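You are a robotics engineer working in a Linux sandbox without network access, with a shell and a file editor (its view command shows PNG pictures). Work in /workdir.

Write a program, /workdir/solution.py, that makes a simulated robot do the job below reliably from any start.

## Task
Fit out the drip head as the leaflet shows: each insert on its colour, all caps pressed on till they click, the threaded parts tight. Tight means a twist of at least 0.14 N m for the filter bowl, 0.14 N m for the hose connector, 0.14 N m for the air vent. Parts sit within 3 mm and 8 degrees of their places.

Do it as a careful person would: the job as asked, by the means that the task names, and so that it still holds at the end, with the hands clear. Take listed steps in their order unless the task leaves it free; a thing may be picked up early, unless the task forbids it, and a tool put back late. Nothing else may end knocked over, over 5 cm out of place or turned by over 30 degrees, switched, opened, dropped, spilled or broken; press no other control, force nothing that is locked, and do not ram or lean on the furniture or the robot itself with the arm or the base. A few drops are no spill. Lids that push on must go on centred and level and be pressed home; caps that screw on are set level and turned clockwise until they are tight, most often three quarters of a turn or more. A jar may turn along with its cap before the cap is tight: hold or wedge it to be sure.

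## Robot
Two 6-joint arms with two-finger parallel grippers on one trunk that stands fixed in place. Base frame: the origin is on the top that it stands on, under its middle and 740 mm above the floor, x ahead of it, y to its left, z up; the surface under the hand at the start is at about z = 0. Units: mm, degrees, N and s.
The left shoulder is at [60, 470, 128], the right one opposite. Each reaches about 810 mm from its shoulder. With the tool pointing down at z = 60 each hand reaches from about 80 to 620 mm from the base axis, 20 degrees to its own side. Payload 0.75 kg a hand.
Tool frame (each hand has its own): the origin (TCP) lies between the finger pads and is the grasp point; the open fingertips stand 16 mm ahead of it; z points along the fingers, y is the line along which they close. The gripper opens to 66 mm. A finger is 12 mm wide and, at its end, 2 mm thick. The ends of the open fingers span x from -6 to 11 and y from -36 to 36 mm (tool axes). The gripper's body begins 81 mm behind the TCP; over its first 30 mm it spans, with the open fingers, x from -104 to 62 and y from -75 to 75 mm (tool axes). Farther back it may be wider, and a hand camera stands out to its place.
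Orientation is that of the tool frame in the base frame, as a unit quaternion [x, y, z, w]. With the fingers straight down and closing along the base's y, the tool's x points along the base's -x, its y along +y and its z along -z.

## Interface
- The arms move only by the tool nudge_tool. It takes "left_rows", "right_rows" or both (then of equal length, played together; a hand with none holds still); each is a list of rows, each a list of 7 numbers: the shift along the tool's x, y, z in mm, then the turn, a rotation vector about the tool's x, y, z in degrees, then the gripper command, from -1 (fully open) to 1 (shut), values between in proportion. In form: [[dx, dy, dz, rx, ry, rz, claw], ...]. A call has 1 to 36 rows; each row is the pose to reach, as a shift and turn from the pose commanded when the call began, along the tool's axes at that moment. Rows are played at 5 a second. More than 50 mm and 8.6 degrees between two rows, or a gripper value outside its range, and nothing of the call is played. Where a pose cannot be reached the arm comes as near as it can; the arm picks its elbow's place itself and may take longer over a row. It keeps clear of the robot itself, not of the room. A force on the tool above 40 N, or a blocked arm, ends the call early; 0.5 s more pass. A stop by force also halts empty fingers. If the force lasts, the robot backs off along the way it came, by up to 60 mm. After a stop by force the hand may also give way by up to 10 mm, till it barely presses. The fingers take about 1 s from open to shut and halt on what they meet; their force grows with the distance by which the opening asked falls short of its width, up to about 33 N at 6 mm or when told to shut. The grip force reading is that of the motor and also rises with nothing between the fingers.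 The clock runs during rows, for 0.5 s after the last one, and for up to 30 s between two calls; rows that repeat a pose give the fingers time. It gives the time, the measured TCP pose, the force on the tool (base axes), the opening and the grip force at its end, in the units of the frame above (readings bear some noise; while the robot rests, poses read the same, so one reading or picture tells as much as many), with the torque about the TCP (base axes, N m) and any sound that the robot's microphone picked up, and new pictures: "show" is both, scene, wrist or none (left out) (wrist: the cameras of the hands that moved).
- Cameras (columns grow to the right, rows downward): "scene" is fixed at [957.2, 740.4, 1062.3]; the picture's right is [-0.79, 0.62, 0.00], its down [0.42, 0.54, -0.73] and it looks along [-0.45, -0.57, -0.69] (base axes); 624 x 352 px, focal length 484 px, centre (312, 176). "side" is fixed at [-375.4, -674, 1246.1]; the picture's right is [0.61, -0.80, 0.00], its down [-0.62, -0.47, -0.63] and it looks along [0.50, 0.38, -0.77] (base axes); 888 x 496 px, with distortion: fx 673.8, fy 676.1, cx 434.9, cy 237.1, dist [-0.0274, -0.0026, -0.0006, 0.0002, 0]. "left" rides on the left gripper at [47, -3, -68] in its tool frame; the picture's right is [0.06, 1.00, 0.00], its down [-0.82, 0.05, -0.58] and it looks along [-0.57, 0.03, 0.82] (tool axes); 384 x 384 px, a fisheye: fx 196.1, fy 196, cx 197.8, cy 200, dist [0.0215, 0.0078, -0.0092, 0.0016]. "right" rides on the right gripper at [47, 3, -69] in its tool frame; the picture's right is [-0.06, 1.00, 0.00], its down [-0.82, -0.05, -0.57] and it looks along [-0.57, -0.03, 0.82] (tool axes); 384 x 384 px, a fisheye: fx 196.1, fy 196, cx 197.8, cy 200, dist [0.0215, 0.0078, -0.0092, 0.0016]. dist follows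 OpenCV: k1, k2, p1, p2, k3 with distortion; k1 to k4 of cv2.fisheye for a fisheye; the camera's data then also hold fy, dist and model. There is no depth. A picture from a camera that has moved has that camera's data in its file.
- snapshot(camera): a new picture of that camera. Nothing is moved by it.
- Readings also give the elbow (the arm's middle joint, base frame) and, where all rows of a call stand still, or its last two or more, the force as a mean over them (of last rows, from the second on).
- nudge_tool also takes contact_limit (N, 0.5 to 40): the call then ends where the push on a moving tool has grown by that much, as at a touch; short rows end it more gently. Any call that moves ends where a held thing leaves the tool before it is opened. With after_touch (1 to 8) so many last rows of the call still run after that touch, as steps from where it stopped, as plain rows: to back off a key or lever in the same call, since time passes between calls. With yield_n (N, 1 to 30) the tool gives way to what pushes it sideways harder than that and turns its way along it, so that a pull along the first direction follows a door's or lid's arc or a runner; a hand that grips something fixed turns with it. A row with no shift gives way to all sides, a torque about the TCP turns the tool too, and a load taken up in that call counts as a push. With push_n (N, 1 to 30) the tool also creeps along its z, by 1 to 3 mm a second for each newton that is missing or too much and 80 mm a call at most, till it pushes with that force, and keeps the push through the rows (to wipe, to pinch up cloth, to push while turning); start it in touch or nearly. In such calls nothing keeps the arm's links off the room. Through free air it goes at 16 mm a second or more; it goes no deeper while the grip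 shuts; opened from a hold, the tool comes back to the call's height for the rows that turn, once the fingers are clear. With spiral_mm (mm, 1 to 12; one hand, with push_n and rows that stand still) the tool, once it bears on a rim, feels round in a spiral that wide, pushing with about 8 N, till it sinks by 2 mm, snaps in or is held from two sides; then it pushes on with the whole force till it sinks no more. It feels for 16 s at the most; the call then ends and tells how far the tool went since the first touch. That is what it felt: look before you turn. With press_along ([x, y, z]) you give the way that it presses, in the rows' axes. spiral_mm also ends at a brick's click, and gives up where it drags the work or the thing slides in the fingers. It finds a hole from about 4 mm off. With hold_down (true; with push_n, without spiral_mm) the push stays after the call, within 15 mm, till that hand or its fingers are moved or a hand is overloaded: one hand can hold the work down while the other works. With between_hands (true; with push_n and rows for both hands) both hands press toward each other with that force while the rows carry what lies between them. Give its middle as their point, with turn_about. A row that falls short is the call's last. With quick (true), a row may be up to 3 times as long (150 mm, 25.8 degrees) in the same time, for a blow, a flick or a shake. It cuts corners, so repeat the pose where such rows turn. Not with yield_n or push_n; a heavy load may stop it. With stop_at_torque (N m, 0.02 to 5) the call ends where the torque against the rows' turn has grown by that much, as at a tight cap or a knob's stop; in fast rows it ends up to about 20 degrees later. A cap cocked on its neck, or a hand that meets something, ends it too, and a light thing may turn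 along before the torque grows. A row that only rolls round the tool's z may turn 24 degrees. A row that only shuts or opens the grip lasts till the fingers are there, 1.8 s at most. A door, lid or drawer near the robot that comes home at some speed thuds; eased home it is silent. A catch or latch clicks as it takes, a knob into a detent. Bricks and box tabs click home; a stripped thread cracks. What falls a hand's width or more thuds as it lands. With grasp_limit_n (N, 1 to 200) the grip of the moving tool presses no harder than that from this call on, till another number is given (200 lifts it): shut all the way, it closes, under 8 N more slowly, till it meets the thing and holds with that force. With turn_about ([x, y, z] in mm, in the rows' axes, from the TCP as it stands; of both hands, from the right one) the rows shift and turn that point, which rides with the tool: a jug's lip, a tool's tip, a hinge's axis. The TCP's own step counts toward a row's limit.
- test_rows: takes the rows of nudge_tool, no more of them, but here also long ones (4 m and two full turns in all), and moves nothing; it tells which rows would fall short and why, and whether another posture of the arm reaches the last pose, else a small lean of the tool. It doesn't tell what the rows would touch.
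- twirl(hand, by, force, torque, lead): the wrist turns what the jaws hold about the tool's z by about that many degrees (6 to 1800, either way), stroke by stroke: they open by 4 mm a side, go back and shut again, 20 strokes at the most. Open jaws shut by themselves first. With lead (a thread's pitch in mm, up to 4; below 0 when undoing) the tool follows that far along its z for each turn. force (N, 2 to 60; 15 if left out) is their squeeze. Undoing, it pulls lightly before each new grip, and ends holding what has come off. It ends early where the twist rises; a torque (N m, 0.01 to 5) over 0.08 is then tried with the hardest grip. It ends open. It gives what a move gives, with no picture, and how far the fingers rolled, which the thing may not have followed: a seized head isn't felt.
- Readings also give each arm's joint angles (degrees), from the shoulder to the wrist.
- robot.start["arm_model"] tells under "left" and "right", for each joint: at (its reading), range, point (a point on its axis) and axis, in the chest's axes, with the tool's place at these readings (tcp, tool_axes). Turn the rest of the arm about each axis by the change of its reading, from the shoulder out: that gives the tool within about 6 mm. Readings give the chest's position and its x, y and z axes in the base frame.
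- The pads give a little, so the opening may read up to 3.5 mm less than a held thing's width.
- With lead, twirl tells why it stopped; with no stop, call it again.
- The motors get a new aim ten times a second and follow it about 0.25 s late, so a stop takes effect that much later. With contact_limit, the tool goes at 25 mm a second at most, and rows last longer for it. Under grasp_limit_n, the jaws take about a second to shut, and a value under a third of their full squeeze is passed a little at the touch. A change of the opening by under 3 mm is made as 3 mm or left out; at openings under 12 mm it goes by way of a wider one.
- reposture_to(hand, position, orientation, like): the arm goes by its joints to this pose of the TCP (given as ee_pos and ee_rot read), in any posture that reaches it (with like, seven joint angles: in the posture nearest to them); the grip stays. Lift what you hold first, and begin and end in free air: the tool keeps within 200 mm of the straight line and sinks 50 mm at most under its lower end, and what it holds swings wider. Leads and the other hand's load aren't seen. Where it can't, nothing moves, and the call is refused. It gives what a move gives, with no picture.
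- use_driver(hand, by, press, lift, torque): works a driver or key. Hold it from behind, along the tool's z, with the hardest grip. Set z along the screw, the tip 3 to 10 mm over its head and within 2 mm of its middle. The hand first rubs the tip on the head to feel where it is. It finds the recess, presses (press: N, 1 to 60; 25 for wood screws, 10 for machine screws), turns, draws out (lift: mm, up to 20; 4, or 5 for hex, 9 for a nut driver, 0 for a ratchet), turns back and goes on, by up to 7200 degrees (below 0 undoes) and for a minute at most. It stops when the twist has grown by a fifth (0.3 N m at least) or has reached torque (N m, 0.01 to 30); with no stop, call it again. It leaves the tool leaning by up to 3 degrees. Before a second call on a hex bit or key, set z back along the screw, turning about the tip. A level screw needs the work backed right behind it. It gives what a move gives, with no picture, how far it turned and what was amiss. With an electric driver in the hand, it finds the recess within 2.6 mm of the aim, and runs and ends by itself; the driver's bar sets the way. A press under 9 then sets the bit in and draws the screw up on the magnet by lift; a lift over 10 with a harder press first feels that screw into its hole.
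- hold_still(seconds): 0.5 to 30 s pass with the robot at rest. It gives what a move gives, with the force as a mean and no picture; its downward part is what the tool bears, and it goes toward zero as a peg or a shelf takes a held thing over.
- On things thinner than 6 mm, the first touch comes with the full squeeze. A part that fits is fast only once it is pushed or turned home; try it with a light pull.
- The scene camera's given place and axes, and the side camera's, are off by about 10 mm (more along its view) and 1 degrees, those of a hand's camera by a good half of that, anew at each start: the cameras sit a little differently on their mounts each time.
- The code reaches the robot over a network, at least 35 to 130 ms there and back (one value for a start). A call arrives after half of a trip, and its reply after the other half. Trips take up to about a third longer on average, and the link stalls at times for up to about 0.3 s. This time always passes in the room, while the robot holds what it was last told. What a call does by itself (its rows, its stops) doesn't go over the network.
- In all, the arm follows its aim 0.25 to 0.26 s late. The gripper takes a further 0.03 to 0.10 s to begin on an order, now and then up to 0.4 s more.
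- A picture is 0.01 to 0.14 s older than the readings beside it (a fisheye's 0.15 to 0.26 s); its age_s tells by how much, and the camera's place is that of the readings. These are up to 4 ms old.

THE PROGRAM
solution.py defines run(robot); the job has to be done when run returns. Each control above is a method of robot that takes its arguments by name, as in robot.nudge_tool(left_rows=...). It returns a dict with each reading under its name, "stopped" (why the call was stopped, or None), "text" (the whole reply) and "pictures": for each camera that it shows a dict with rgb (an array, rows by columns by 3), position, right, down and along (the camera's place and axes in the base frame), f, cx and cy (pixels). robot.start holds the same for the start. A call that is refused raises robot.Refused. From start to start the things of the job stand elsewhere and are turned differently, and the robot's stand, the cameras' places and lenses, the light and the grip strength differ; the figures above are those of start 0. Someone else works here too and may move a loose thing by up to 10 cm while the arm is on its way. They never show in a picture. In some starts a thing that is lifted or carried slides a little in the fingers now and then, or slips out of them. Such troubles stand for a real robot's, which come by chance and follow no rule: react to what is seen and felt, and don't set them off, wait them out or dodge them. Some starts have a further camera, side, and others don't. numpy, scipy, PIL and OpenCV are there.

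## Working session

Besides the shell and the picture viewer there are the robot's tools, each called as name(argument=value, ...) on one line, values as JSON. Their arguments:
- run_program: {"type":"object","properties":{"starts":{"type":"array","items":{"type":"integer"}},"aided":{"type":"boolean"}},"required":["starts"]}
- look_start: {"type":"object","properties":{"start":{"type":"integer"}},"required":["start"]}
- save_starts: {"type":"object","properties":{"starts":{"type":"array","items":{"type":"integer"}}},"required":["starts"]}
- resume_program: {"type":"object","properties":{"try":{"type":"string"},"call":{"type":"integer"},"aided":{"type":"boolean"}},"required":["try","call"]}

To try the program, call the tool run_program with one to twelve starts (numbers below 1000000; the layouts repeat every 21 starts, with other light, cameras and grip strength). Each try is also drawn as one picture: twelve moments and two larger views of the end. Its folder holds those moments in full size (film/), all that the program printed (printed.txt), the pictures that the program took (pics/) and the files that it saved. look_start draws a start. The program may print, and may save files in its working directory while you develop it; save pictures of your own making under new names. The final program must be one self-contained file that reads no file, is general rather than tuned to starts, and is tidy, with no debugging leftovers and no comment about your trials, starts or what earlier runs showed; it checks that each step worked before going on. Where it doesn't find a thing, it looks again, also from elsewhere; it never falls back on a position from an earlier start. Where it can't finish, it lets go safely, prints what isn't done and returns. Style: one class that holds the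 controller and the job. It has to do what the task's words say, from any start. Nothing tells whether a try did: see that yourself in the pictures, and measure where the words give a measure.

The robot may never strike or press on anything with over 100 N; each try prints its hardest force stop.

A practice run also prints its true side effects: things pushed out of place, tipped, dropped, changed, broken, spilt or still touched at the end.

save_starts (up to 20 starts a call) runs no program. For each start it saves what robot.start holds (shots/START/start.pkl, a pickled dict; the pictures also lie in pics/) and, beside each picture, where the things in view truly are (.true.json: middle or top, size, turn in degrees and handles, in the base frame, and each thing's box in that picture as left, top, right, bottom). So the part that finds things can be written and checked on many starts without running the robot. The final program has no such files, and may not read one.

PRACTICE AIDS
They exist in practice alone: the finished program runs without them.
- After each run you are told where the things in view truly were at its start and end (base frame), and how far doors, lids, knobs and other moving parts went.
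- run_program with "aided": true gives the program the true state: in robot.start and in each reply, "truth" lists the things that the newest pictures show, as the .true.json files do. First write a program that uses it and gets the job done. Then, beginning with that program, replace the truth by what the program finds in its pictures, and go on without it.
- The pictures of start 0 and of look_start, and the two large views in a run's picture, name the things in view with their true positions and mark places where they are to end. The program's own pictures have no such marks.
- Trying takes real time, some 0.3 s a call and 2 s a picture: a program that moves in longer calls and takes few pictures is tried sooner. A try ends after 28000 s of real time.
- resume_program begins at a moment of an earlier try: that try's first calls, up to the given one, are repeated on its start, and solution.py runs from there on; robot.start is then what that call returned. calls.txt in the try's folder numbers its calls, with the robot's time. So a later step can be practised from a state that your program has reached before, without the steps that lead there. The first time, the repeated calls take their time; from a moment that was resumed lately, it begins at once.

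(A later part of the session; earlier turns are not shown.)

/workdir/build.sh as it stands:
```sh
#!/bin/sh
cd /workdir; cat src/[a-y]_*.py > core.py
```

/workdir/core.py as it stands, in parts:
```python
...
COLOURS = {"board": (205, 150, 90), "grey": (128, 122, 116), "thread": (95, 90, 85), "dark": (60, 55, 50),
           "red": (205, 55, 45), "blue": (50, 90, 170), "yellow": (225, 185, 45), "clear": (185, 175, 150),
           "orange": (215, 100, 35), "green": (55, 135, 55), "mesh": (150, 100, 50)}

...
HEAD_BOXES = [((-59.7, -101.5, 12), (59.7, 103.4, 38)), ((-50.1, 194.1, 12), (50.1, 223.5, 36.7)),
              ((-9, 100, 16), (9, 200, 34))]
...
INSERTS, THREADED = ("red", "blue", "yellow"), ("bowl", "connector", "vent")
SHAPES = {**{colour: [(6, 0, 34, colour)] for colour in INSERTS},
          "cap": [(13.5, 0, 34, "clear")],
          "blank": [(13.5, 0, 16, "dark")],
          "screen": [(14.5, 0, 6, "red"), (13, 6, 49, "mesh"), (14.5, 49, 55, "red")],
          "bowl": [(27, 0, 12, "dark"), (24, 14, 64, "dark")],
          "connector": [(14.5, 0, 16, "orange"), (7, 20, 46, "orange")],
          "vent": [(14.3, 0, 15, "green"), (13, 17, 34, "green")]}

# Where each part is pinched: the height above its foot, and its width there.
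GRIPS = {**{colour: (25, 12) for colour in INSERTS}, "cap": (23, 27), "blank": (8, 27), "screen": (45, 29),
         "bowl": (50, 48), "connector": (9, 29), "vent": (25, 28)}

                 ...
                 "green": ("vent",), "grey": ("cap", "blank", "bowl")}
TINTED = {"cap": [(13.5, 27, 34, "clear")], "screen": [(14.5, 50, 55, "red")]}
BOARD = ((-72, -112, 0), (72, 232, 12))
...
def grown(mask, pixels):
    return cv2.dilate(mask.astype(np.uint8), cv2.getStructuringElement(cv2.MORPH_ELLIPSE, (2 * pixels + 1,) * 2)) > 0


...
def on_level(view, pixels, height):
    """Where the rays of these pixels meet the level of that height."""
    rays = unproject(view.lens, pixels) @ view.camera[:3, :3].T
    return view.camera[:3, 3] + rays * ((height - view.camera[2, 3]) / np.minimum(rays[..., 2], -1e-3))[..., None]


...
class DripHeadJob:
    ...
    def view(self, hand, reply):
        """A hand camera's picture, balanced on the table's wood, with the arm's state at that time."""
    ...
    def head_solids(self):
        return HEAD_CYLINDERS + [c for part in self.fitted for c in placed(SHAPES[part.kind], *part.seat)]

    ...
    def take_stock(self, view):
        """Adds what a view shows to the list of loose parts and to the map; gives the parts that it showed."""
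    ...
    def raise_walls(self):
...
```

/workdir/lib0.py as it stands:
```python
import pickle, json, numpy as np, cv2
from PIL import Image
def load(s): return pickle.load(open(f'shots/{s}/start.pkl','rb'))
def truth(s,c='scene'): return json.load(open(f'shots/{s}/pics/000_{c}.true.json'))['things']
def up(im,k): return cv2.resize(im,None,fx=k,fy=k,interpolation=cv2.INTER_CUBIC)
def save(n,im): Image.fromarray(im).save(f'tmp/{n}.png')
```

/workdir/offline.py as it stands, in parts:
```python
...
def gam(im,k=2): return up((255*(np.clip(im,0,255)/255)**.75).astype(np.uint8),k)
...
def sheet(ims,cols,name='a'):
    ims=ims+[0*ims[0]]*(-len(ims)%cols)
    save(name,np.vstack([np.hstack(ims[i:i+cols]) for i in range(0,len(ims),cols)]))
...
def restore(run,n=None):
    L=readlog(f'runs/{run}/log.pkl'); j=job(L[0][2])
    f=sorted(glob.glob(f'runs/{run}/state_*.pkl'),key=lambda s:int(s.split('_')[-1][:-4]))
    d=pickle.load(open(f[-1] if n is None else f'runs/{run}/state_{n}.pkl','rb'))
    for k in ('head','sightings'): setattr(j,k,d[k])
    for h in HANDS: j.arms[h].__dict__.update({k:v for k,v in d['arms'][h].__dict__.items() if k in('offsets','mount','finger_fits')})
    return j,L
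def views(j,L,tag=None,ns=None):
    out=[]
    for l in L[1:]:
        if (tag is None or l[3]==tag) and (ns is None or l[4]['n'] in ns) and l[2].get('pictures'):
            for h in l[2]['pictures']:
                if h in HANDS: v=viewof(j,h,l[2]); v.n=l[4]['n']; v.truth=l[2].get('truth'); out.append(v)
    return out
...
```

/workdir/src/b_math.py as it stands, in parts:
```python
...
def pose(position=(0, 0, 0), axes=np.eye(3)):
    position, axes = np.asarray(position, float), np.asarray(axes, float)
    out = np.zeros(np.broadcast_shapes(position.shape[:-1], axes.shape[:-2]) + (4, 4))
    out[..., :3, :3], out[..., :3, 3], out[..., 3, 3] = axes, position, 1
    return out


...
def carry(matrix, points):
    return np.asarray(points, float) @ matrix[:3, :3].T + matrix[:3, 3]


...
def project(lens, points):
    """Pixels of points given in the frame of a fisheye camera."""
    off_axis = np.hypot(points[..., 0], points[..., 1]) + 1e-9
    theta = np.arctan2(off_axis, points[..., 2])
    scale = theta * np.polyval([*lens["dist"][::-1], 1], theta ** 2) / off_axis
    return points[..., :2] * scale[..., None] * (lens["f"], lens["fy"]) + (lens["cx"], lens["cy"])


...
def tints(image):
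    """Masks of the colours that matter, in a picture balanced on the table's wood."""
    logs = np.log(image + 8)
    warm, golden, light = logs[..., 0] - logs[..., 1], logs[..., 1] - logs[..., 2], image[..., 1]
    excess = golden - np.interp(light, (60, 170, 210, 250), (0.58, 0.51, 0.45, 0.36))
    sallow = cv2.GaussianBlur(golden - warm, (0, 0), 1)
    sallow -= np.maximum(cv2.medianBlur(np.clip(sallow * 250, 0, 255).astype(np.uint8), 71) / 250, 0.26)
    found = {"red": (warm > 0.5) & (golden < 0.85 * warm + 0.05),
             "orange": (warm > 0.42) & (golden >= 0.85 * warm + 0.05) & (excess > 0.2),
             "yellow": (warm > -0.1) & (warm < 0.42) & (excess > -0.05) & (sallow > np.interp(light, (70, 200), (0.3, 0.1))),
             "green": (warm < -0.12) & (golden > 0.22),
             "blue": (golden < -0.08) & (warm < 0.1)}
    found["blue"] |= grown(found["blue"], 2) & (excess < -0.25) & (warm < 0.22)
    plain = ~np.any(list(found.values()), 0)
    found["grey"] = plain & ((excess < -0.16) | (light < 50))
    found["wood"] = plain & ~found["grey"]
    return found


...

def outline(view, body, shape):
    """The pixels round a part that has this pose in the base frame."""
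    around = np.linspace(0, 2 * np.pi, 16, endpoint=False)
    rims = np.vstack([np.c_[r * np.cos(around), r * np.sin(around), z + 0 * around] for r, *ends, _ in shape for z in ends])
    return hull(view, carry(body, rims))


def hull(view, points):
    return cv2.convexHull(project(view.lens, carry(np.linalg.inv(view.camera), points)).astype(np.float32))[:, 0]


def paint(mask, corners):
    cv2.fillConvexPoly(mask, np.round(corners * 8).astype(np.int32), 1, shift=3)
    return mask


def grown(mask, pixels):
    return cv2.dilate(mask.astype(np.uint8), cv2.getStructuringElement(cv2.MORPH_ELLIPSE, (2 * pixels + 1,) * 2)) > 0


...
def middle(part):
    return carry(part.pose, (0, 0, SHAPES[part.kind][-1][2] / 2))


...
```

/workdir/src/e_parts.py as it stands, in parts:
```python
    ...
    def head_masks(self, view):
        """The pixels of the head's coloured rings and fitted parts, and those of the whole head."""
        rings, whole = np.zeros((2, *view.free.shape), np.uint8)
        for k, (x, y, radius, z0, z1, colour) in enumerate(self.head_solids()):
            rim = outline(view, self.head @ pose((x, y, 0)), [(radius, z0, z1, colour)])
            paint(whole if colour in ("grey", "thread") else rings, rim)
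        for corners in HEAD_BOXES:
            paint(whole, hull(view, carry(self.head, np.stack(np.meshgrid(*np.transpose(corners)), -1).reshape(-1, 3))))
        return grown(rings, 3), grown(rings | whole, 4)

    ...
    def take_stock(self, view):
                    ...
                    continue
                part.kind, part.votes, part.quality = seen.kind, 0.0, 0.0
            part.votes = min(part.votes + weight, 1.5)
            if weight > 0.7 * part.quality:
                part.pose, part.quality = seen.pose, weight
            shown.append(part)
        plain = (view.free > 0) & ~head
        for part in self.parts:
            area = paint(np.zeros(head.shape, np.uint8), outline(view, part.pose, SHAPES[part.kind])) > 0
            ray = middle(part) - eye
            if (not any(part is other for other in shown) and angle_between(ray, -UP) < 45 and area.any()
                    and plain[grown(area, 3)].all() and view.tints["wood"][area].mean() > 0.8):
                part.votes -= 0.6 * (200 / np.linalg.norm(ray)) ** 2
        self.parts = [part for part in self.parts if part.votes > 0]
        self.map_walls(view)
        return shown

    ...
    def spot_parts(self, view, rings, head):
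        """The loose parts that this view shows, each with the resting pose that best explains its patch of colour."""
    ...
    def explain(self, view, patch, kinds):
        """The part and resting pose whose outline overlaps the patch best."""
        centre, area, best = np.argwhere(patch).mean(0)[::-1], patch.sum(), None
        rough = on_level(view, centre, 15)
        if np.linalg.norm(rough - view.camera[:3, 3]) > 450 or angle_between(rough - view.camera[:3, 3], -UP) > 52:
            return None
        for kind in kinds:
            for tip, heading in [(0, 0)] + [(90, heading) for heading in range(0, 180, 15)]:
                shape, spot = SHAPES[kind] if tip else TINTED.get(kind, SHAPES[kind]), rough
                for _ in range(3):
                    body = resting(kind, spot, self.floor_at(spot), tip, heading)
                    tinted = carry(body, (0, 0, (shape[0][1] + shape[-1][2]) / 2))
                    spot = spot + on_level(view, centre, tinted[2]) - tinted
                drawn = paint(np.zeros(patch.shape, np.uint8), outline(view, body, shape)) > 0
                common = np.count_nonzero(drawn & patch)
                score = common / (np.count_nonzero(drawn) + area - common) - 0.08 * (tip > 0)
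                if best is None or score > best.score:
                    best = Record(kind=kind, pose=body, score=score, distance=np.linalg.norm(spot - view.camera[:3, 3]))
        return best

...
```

View /workdir/tmp/a.png

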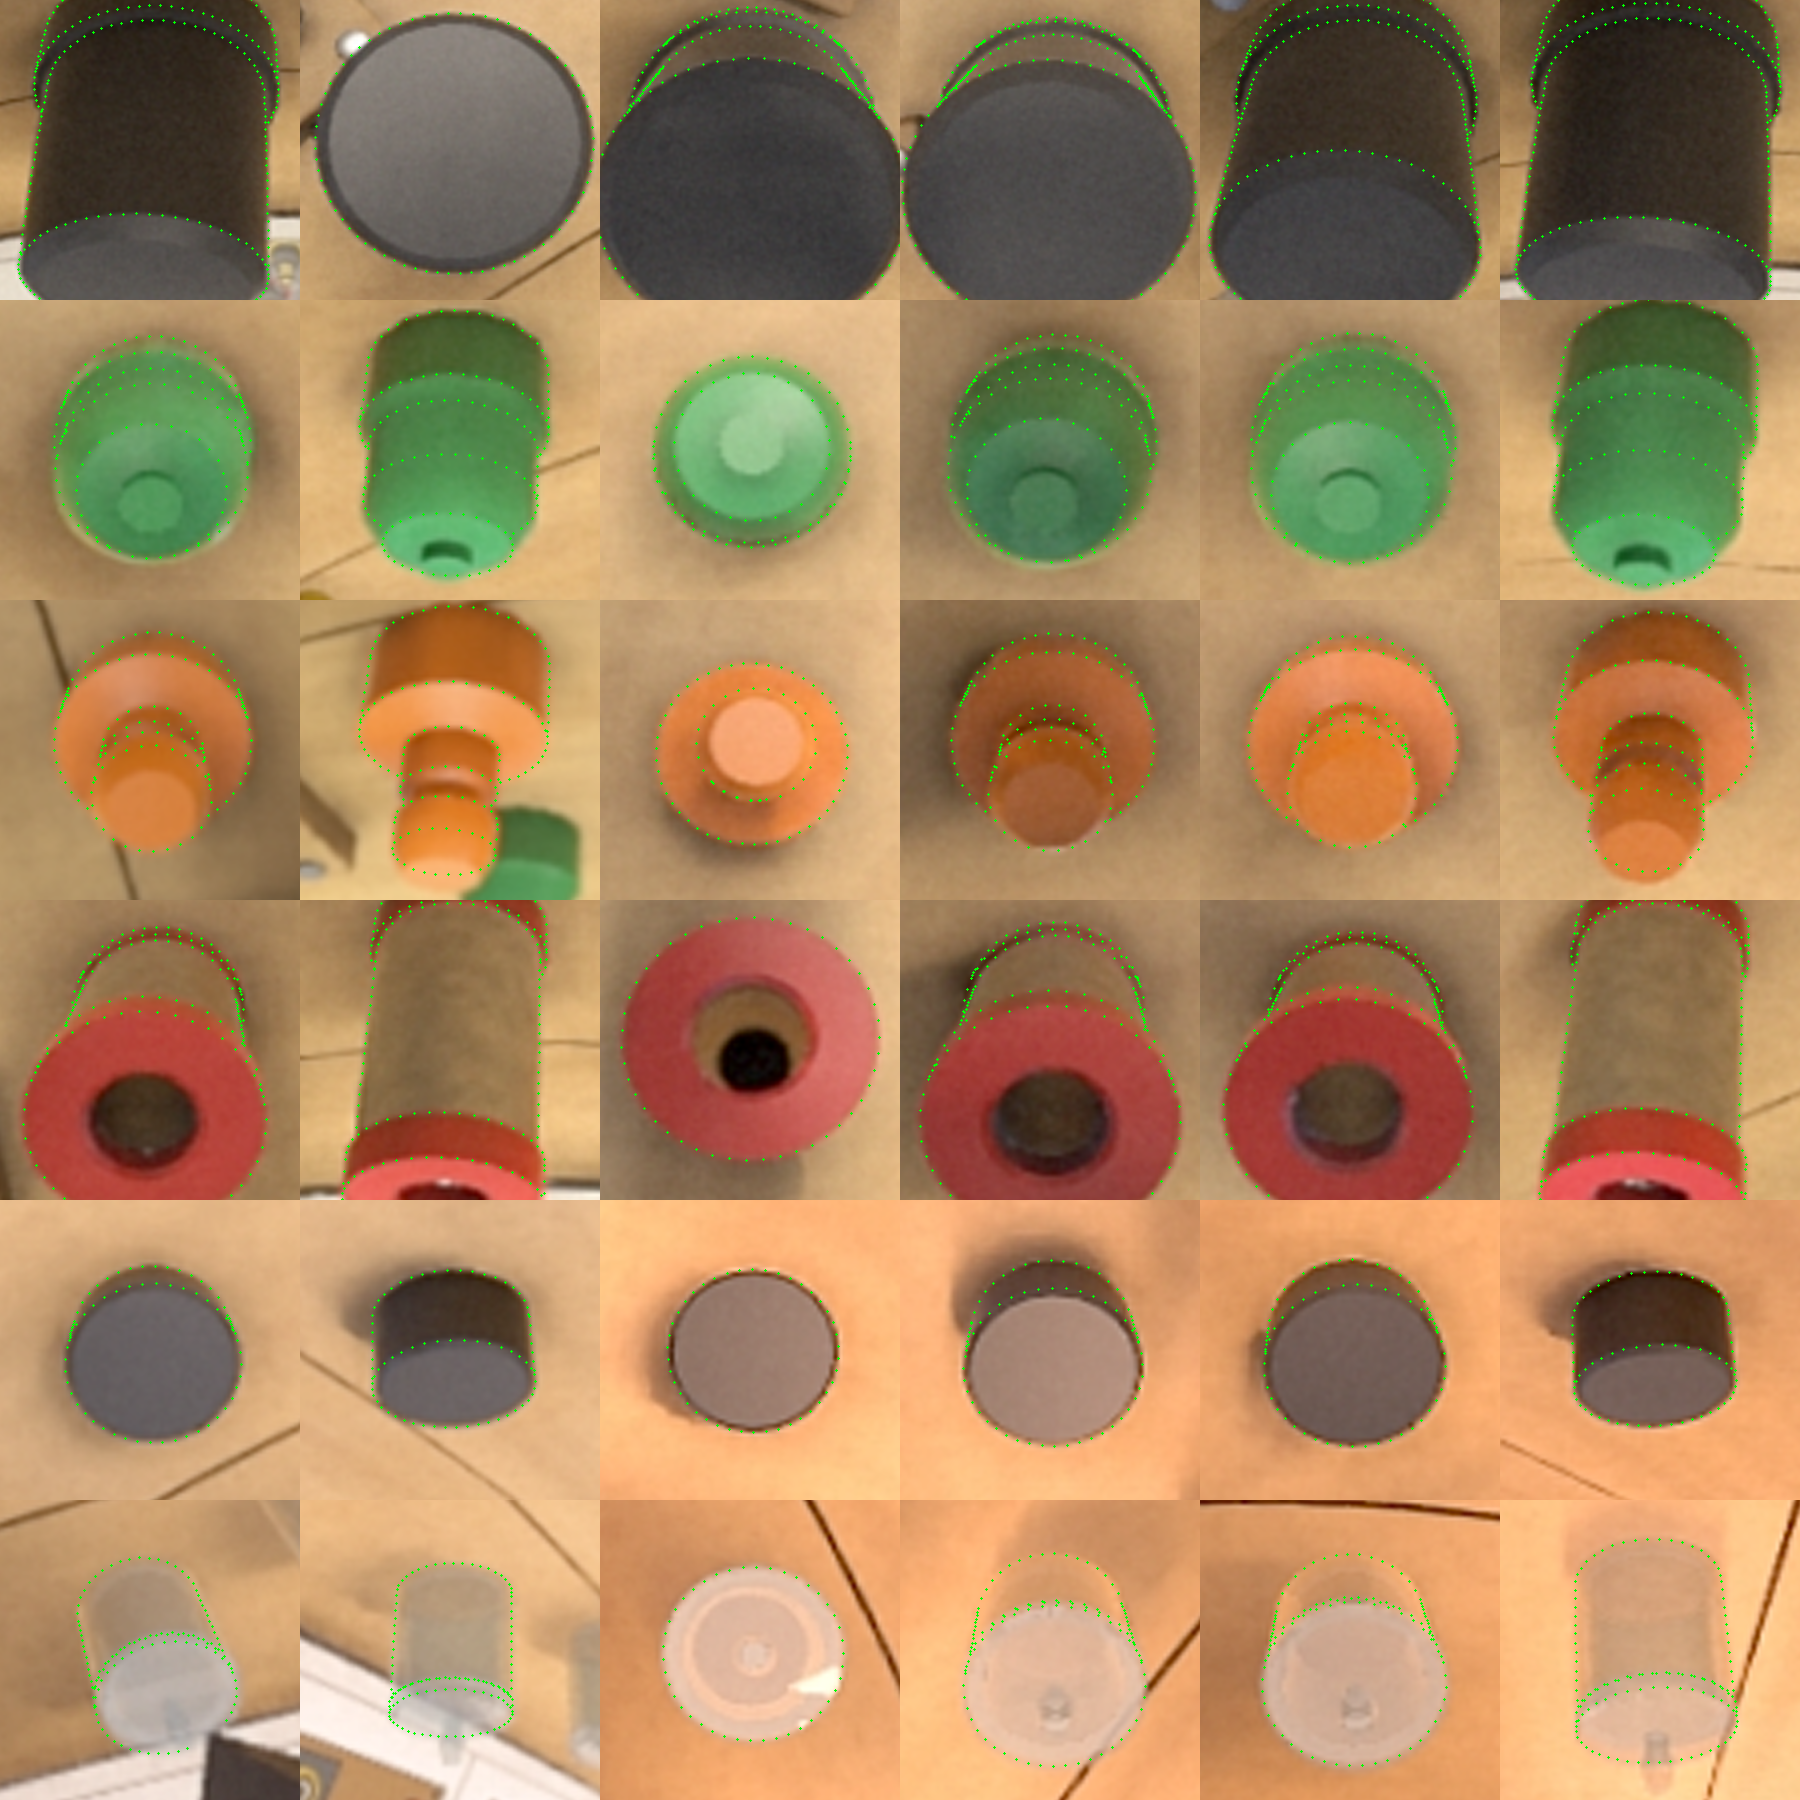

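```bash
cd /workdir && python - <<'E'
import re
p='src/a_head.py'; s=open(p).read()
a=s.index('SHAPES = '); b=s.index('# Where each part is pinched')
s=s[:a]+'''SHAPES = {**{colour: [(6, 0, 34, colour)] for colour in INSERTS},
          "cap": [(13.2, 0, 28.2, "clear"), (13.4, 28.2, 30.8, "milky")],
          "blank": [(13.5, 0, 15.3, "dark")],
          "screen": [(14.6, 0, 6.8, "red"), (13.5, 6.8, 48.4, "mesh"), (14.6, 48.4, 55.2, "red")],
          "bowl": [(27, 0, 14.5, "dark"), (23.9, 14.5, 63, "dark"), (21, 63, 66, "dark")],
          "connector": [(15.6, 0, 17, "orange"), (7.9, 17, 40, "orange"), (6.4, 40, 44, "orange")],
          "vent": [(15.5, 0, 14.5, "green"), (13.7, 14.5, 29, "green"), (10.1, 29, 37, "green"), (4, 37, 41, "green")]}

'''+s[b:]
s=s.replace('''"cap": (23, 27), "blank": (8, 27), "screen": (45, 29),
         "bowl": (50, 48), "connector": (9, 29), "vent": (25, 28)}''','''"cap": (22, 27), "blank": (9, 27), "screen": (44, 28),
         "bowl": (52, 48), "connector": (12, 31), "vent": (11, 31)}''')
s=s.replace('''{"cap": [(13.5, 27, 34, "clear")], "screen": [(14.5, 50, 55, "red")]}''','''{"cap": [(13.4, 26, 31, "milky")], "screen": SHAPES["screen"][2:]}''')
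s=s.replace('"clear": (185, 175, 150),','"clear": (185, 175, 150),\n           "milky": (200, 190, 175),')
open(p,'w').write(s)
p='src/b_math.py'; s=open(p).read()
a=s.index('\n\ndef outline'); b=s.index('def hull')
s=s[:a]+'''def silhouette(view, body, shape):
    """The mask of a part that has this pose in the base frame."""
    mask, around = np.zeros(view.image.shape[:2], np.uint8), np.linspace(0, 2 * np.pi, 16, endpoint=False)
    for radius, *ends, _ in shape:
        rims = np.vstack([np.c_[radius * np.cos(around), radius * np.sin(around), z + 0 * around] for z in ends])
        mask |= shadow(view, carry(body, rims))
    return mask > 0


def shadow(view, points):
    """The mask of the convex body round these points."""
    corners = cv2.convexHull(project(view.lens, carry(np.linalg.inv(view.camera), points)).astype(np.float32))[:, 0]
    return cv2.fillConvexPoly(np.zeros(view.image.shape[:2], np.uint8), np.round(corners * 8).astype(np.int32), 1, shift=3) > 0


'''+s[s.index('def grown'):]
s=s.replace('''    mask, around = np.zeros(view.image.shape[:2], np.uint8), np.linspace''','''    mask, around = np.zeros(view.image.shape[:2], bool), np.linspace''').replace("    return mask > 0\n","    return mask\n")
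open(p,'w').write(s)
p='src/e_parts.py'; s=open(p).read()
s=s.replace('''        rings, whole = np.zeros((2, *view.free.shape), np.uint8)
        for k, (x, y, radius, z0, z1, colour) in enumerate(self.head_solids()):
            rim = outline(view, self.head @ pose((x, y, 0)), [(radius, z0, z1, colour)])
            paint(whole if colour in ("grey", "thread") else rings, rim)
        for corners in HEAD_BOXES:
            paint(whole, hull(view, carry(self.head, np.stack(np.meshgrid(*np.transpose(corners)), -1).reshape(-1, 3))))
''','''        rings, whole = np.zeros((2, *view.free.shape), bool)
        for x, y, *cylinder in self.head_solids():
            mask = whole if cylinder[3] in ("grey", "thread") else rings
            mask |= silhouette(view, self.head @ pose((x, y, 0)), [cylinder])
        for corners in HEAD_BOXES:
            whole |= shadow(view, carry(self.head, np.stack(np.meshgrid(*np.transpose(corners)), -1).reshape(-1, 3)))
''')
s=s.replace("paint(np.zeros(head.shape, np.uint8), outline(view, part.pose, SHAPES[part.kind])) > 0","silhouette(view, part.pose, SHAPES[part.kind])")
s=s.replace("paint(np.zeros(patch.shape, np.uint8), outline(view, body, shape)) > 0","silhouette(view, body, shape)")
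open(p,'w').write(s)
E
./build.sh; cat > t24.py <<'E'
from offline import *
PAL=dict(red=(255,0,0),orange=(255,128,0),yellow=(255,255,0),green=(0,200,0),blue=(0,0,255),grey=(128,128,128),wood=(90,60,30))
def tintpic(v):
    im=np.zeros(v.image.shape,np.uint8)
    for k,c in PAL.items(): im[v.tints[k]]=c
    return im
if __name__=='__main__':
  ims=[]
  for s,kind,P in ((9,'connector',(464,220,20)),(13,'screen',(16,90,30)),(1,'connector',(136,251,20))):
    j,L=restore(f'008_start{s}'); V=views(j,L,kind)[:2]
    for v in V: ims+=[gam(v.image,1),tintpic(v)]; print(s,[(p.kind,round(p.score,2)) for p in j.spot_parts(v,*j.head_masks(v))])
  j,L=restore('008_start13')
  for v in views(j,L,'survey'):
    if (v.tints['orange']*v.free).sum()>60: ims+=[gam(v.image,1),tintpic(v)]
  sheet(ims[:20],4)
E
python t24.py
```

```text
9 []
9 [('connector', np.float64(0.75))]
13 []
1 [('connector', np.float64(0.79))]
1 []
```

View /workdir/tmp/a.png

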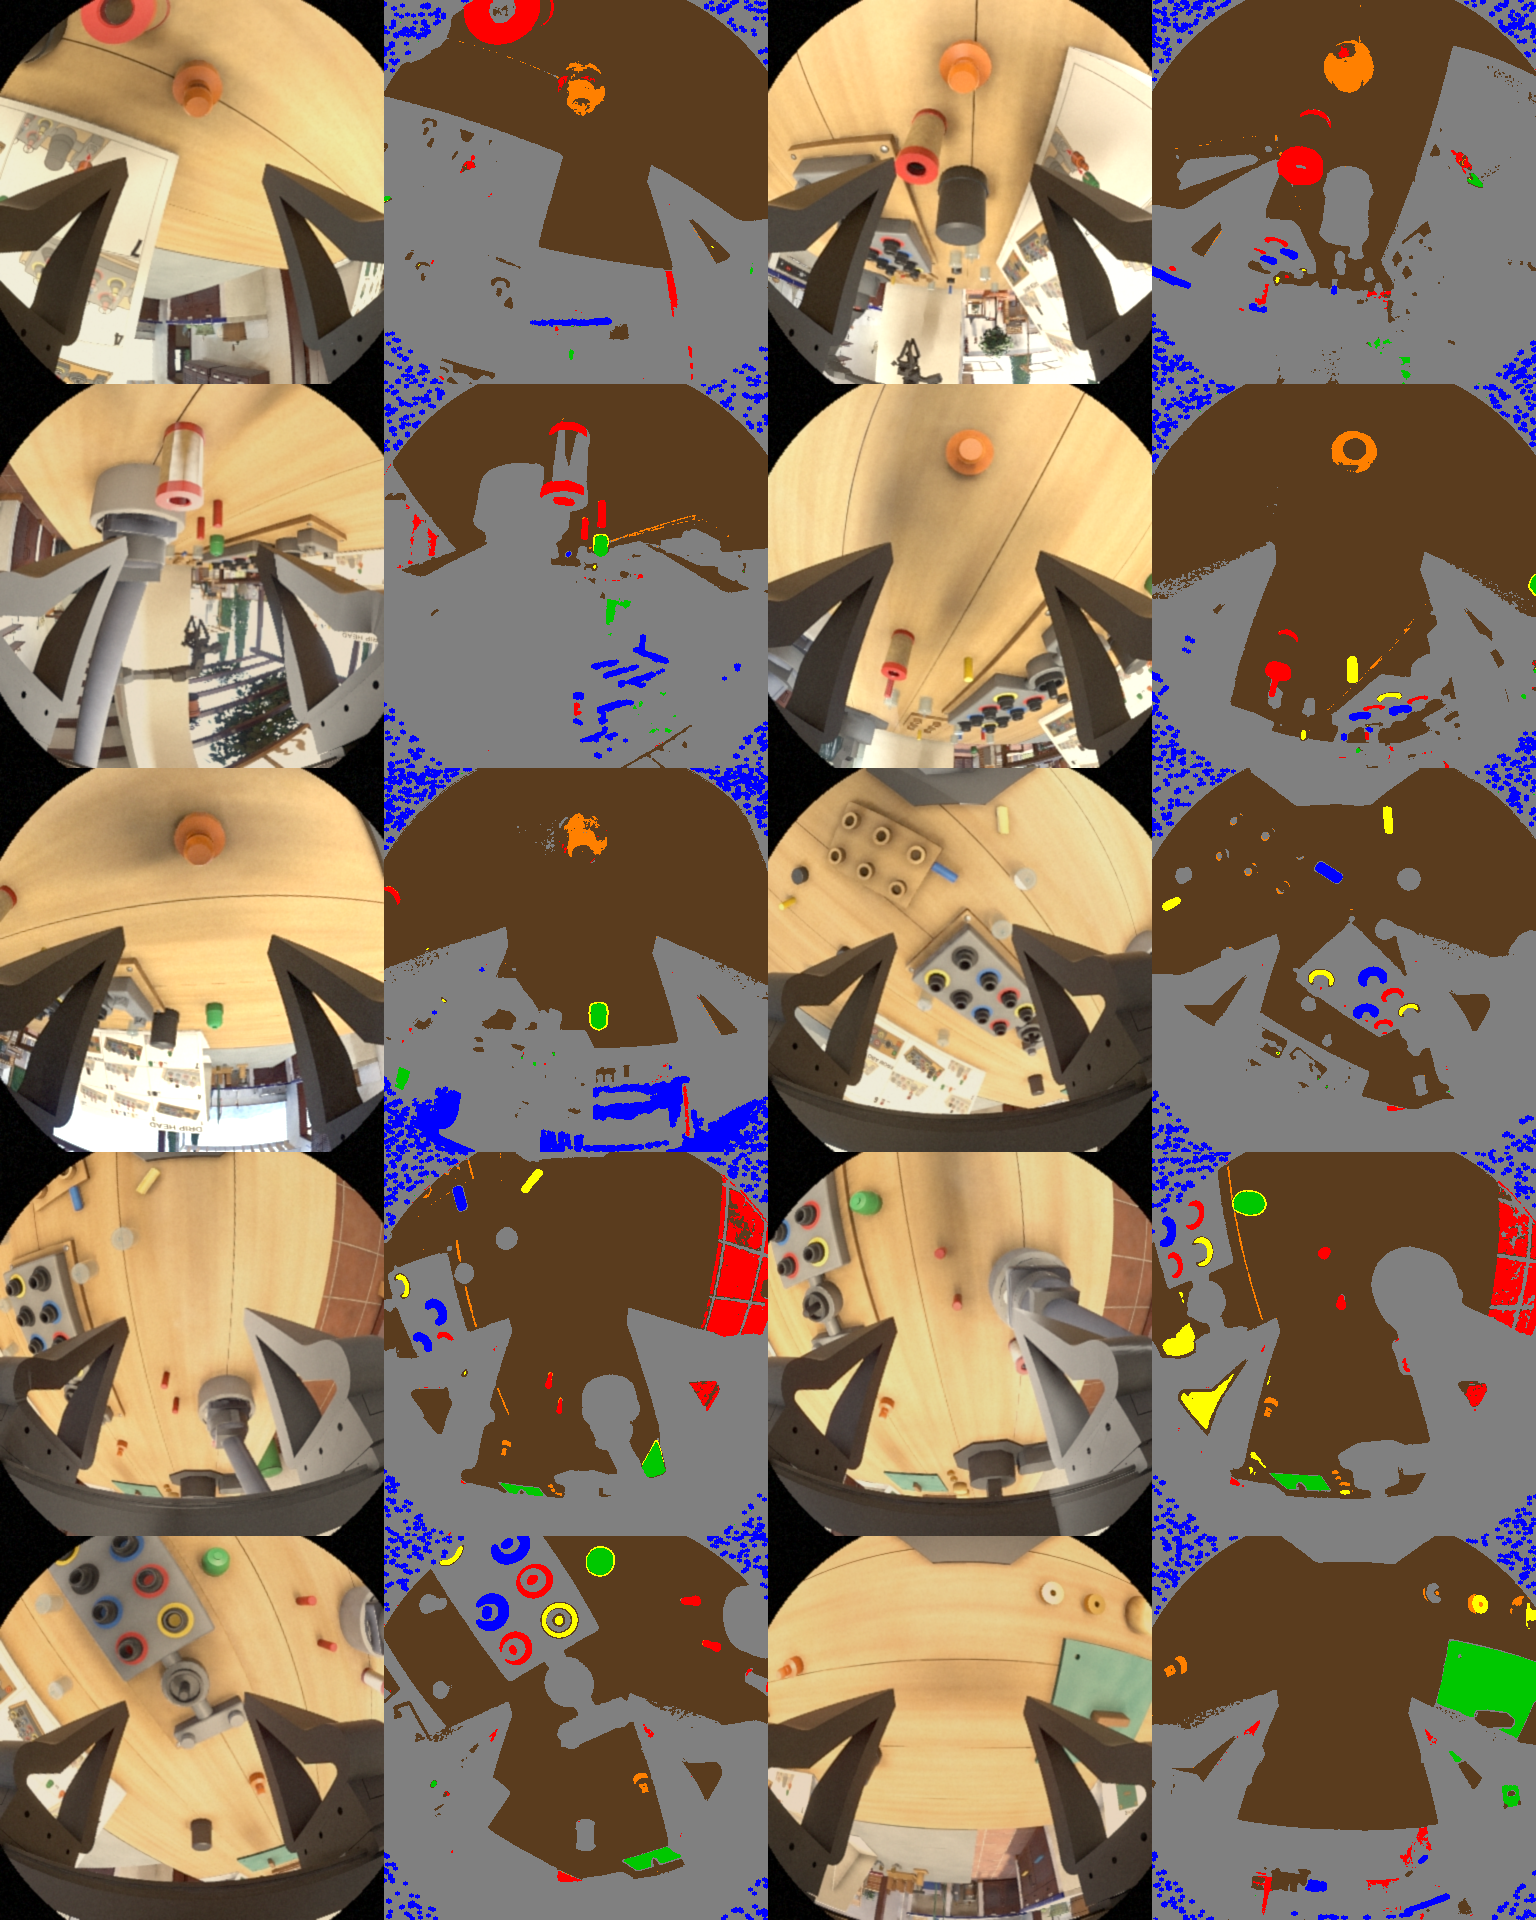

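```bash
cd /workdir && cat > t25.py <<'E'
from offline import *
S={'connector':[],'red':[],'wood':[],'yellow':[]}
runs=['008_start13','008_start23','008_start9','008_start1']+[f'007_start{s}' for s in (0,6,10,11,15,19,20)]
for run in runs:
    j,L=restore(run); V=views(j,L,'survey')+views(j,L,'connector')
    for v in V:
        rings,head=j.head_masks(v); ok=np.ones(v.free.shape,bool)
        for p in j.spot_parts(v,rings,head):
            m=silhouette(v,p.pose,SHAPES[p.kind]); ok&=~grown(m,4)
            if p.kind in S and p.score>.6 and p.distance<300: S[p.kind].append(v.image[~grown(~m,1)])
        G=on_level(v,np.stack(np.meshgrid(np.arange(384),np.arange(384)),-1),0)
        m=ok&(v.free>0)&~head&(G[...,0]>100)&(G[...,0]<420)&(abs(G[...,1])<330)&~grown(v.tints['orange']&(cv2.blur(v.tints['orange']*1.,(5,5))>.7),10)&~v.tints['grey']
        S['wood'].append(v.image[m][::20])
S={k:np.vstack(x) for k,x in S.items()}; pickle.dump(S,open('tmp/cols.pkl','wb'))
E
python t25.py; cat > t26.py <<'E'
from offline import *
S=pickle.load(open('tmp/cols.pkl','rb')); ims=[]
for lo,hi in ((30,70),(70,100),(100,130),(130,160),(160,190),(190,255)):
    im=np.zeros((500,500,3))
    for k,c in (('wood',(0,1,0)),('connector',(1,0,0)),('red',(0,0,1))):
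        X=S[k]; X=X[(X[:,1]>=lo)&(X[:,1]<hi)]; l=np.log(X+8); w,g=l[:,0]-l[:,1],l[:,1]-l[:,2]
        H=np.histogram2d(1.3-g*1,w,bins=125,range=((0,1.5),(0,1.25)))[0]; H=np.log1p(H)/max(np.log1p(H).max(),1)
        im+=cv2.resize(H,(500,500),interpolation=0)[...,None]*c*255
    im=np.clip(im,0,255).astype(np.uint8)
    for t in np.arange(0,1.3,.2):
        cv2.line(im,(int(t*400),0),(int(t*400),500),(70,70,70)); cv2.putText(im,f'{t:.1f}',(int(t*400),495),0,.4,(255,)*3)
        y=int((1.3-t)/1.5*500); cv2.line(im,(0,y),(500,y),(70,70,70)); cv2.putText(im,f'{t:.1f}',(0,y),0,.4,(255,)*3)
    cv2.putText(im,f'{lo}-{hi}',(300,20),0,.6,(255,)*3); ims.append(im)
sheet(ims,3)
E
python t26.py
```

```text
(no output)
```

View /workdir/tmp/a.png

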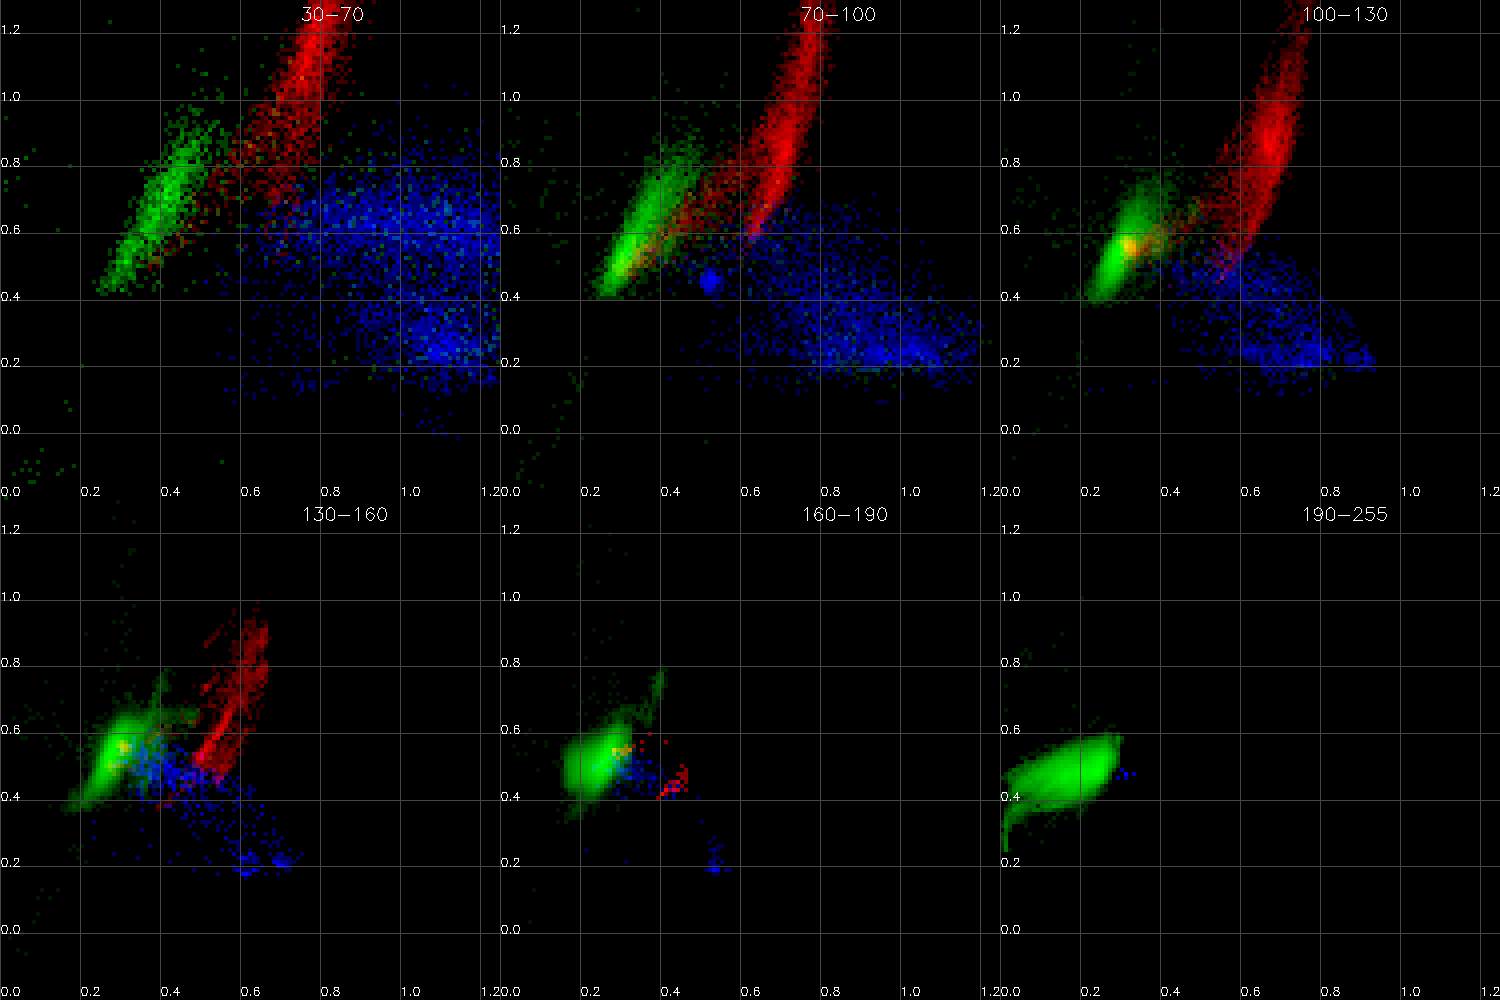

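```bash
cd /workdir && python - <<'E'
p='src/b_math.py'; s=open(p).read()
s=s.replace('''    found = {"red": (warm > 0.5) & (golden < 0.85 * warm + 0.05),
             "orange": (warm > 0.42) & (golden >= 0.85 * warm + 0.05) & (excess > 0.2),
''','''    ruddy = warm > np.maximum(0.22 + 0.4 * golden, 0.4)
    found = {"red": ruddy & (golden < warm - 0.1),
             "orange": ruddy & (golden >= warm - 0.1),
''')
open(p,'w').write(s)
E
./build.sh; cat > t17.py <<'E'
from offline import *
import sys
runs=sys.argv[1:] or ['008_start13','008_start23','008_start9','008_start1']+[f'007_start{s}' for s in (0,6,10,11,15,19,20)]
NAMES={'red flow insert':'red','blue flow insert':'blue','yellow flow insert':'yellow','filter screen':'screen','clear outlet cap':'cap','blanking cap':'blank','filter bowl':'bowl'}
for run in runs:
    j,L=restore(run); T=L[0][2]['truth']; t0=time.time()
    for v in views(j,L,'survey'): j.take_stock(v)
    j.raise_walls(); P=list(j.parts); msg=[]
    for t in T:
        k=NAMES.get(t['name']); c=[p for p in P if p.kind==k and np.linalg.norm(middle(p)[:2]-t['centre'][:2])<24]
        if not c: msg.append(f"MISS {k} {t['centre']}"); continue
        p=c[0]; P=[q for q in P if q is not p]
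        if (t['tilt']>45)!=(p.pose[2,2]<.5): msg.append(f"STANCE {k} {t['centre']}")
        if p.votes<.3: msg.append(f"weak {k} {t['centre']} {p.votes:.2f}")
    print(run,round(time.time()-t0),msg,[(p.kind,*middle(p).round().astype(int).tolist(),round(float(p.votes),2)) for p in P])
E
python t17.py
```

```text
008_start13 2 [] [('vent', 186, -140, 20, 0.98), ('connector', 268, 199, 22, 1.01)]
008_start23 2 [] [('connector', 358, 170, 22, 0.56), ('vent', 420, 158, 20, 1.05), ('yellow', 237, 612, 17, 0.11)]
008_start9 2 [] [('vent', 156, 143, 20, 0.72), ('connector', 466, 224, 22, 0.99)]
008_start1 3 [] [('yellow', 646, -117, 6, 0.1), ('yellow', 394, 56, 18, 0.05), ('cap', 594, -143, 15, 0.09), ('vent', 410, 246, 20, 1.14), ('connector', 138, 256, 22, 0.5)]
007_start0 2 ['MISS cap [443.0, 3.0, 21.0]'] [('connector', 214, 91, 22, 0.83), ('vent', 203, 182, 20, 1.04), ('yellow', 248, 658, 17, 0.1), ('yellow', 65, -158, 6, 0.09)]
007_start6 2 [] [('cap', 528, -673, 15, 0.06), ('cap', -12, -219, 15, 0.19), ('cap', 87, -228, 15, 0.21), ('yellow', -77, -77, 6, 0.1), ('connector', 249, 233, 22, 0.79), ('vent', 382, 284, 20, 0.7)]
007_start10 4 ['weak blue [418.0, -43.0, 6.0] 0.17', 'weak yellow [59.0, -248.0, 17.0] 0.15', 'weak cap [442.0, 8.0, 21.0] 0.21', 'weak blank [478.0, -46.0, 8.0] 0.09'] [('connector', 478, 104, 22, 0.3), ('bowl', 641, -611, 27, 0.11), ('vent', 335, 286, 20, 0.92)]
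007_start11 2 [] [('red', 259, -113, 17, 0.06), ('screen', 248, -132, 28, 0.08), ('vent', 409, 291, 20, 1.19)]
007_start15 3 ['weak cap [421.0, -51.0, 21.0] 0.10'] [('vent', 393, 300, 20, 0.93), ('yellow', 188, 610, 17, 0.12), ('connector', 296, 345, 22, 0.4)]
007_start19 3 ['MISS cap [487.0, 27.0, 21.0]'] [('connector', 432, 86, 22, 0.07), ('vent', 540, 290, 20, 0.8)]
007_start20 3 ['weak cap [421.0, 45.0, 21.0] 0.17'] [('bowl', 515, -611, 27, 0.05), ('connector', 230, 111, 22, 0.68), ('vent', 353, 261, 20, 0.62), ('red', 231, -222, 6, 0.05)]
```

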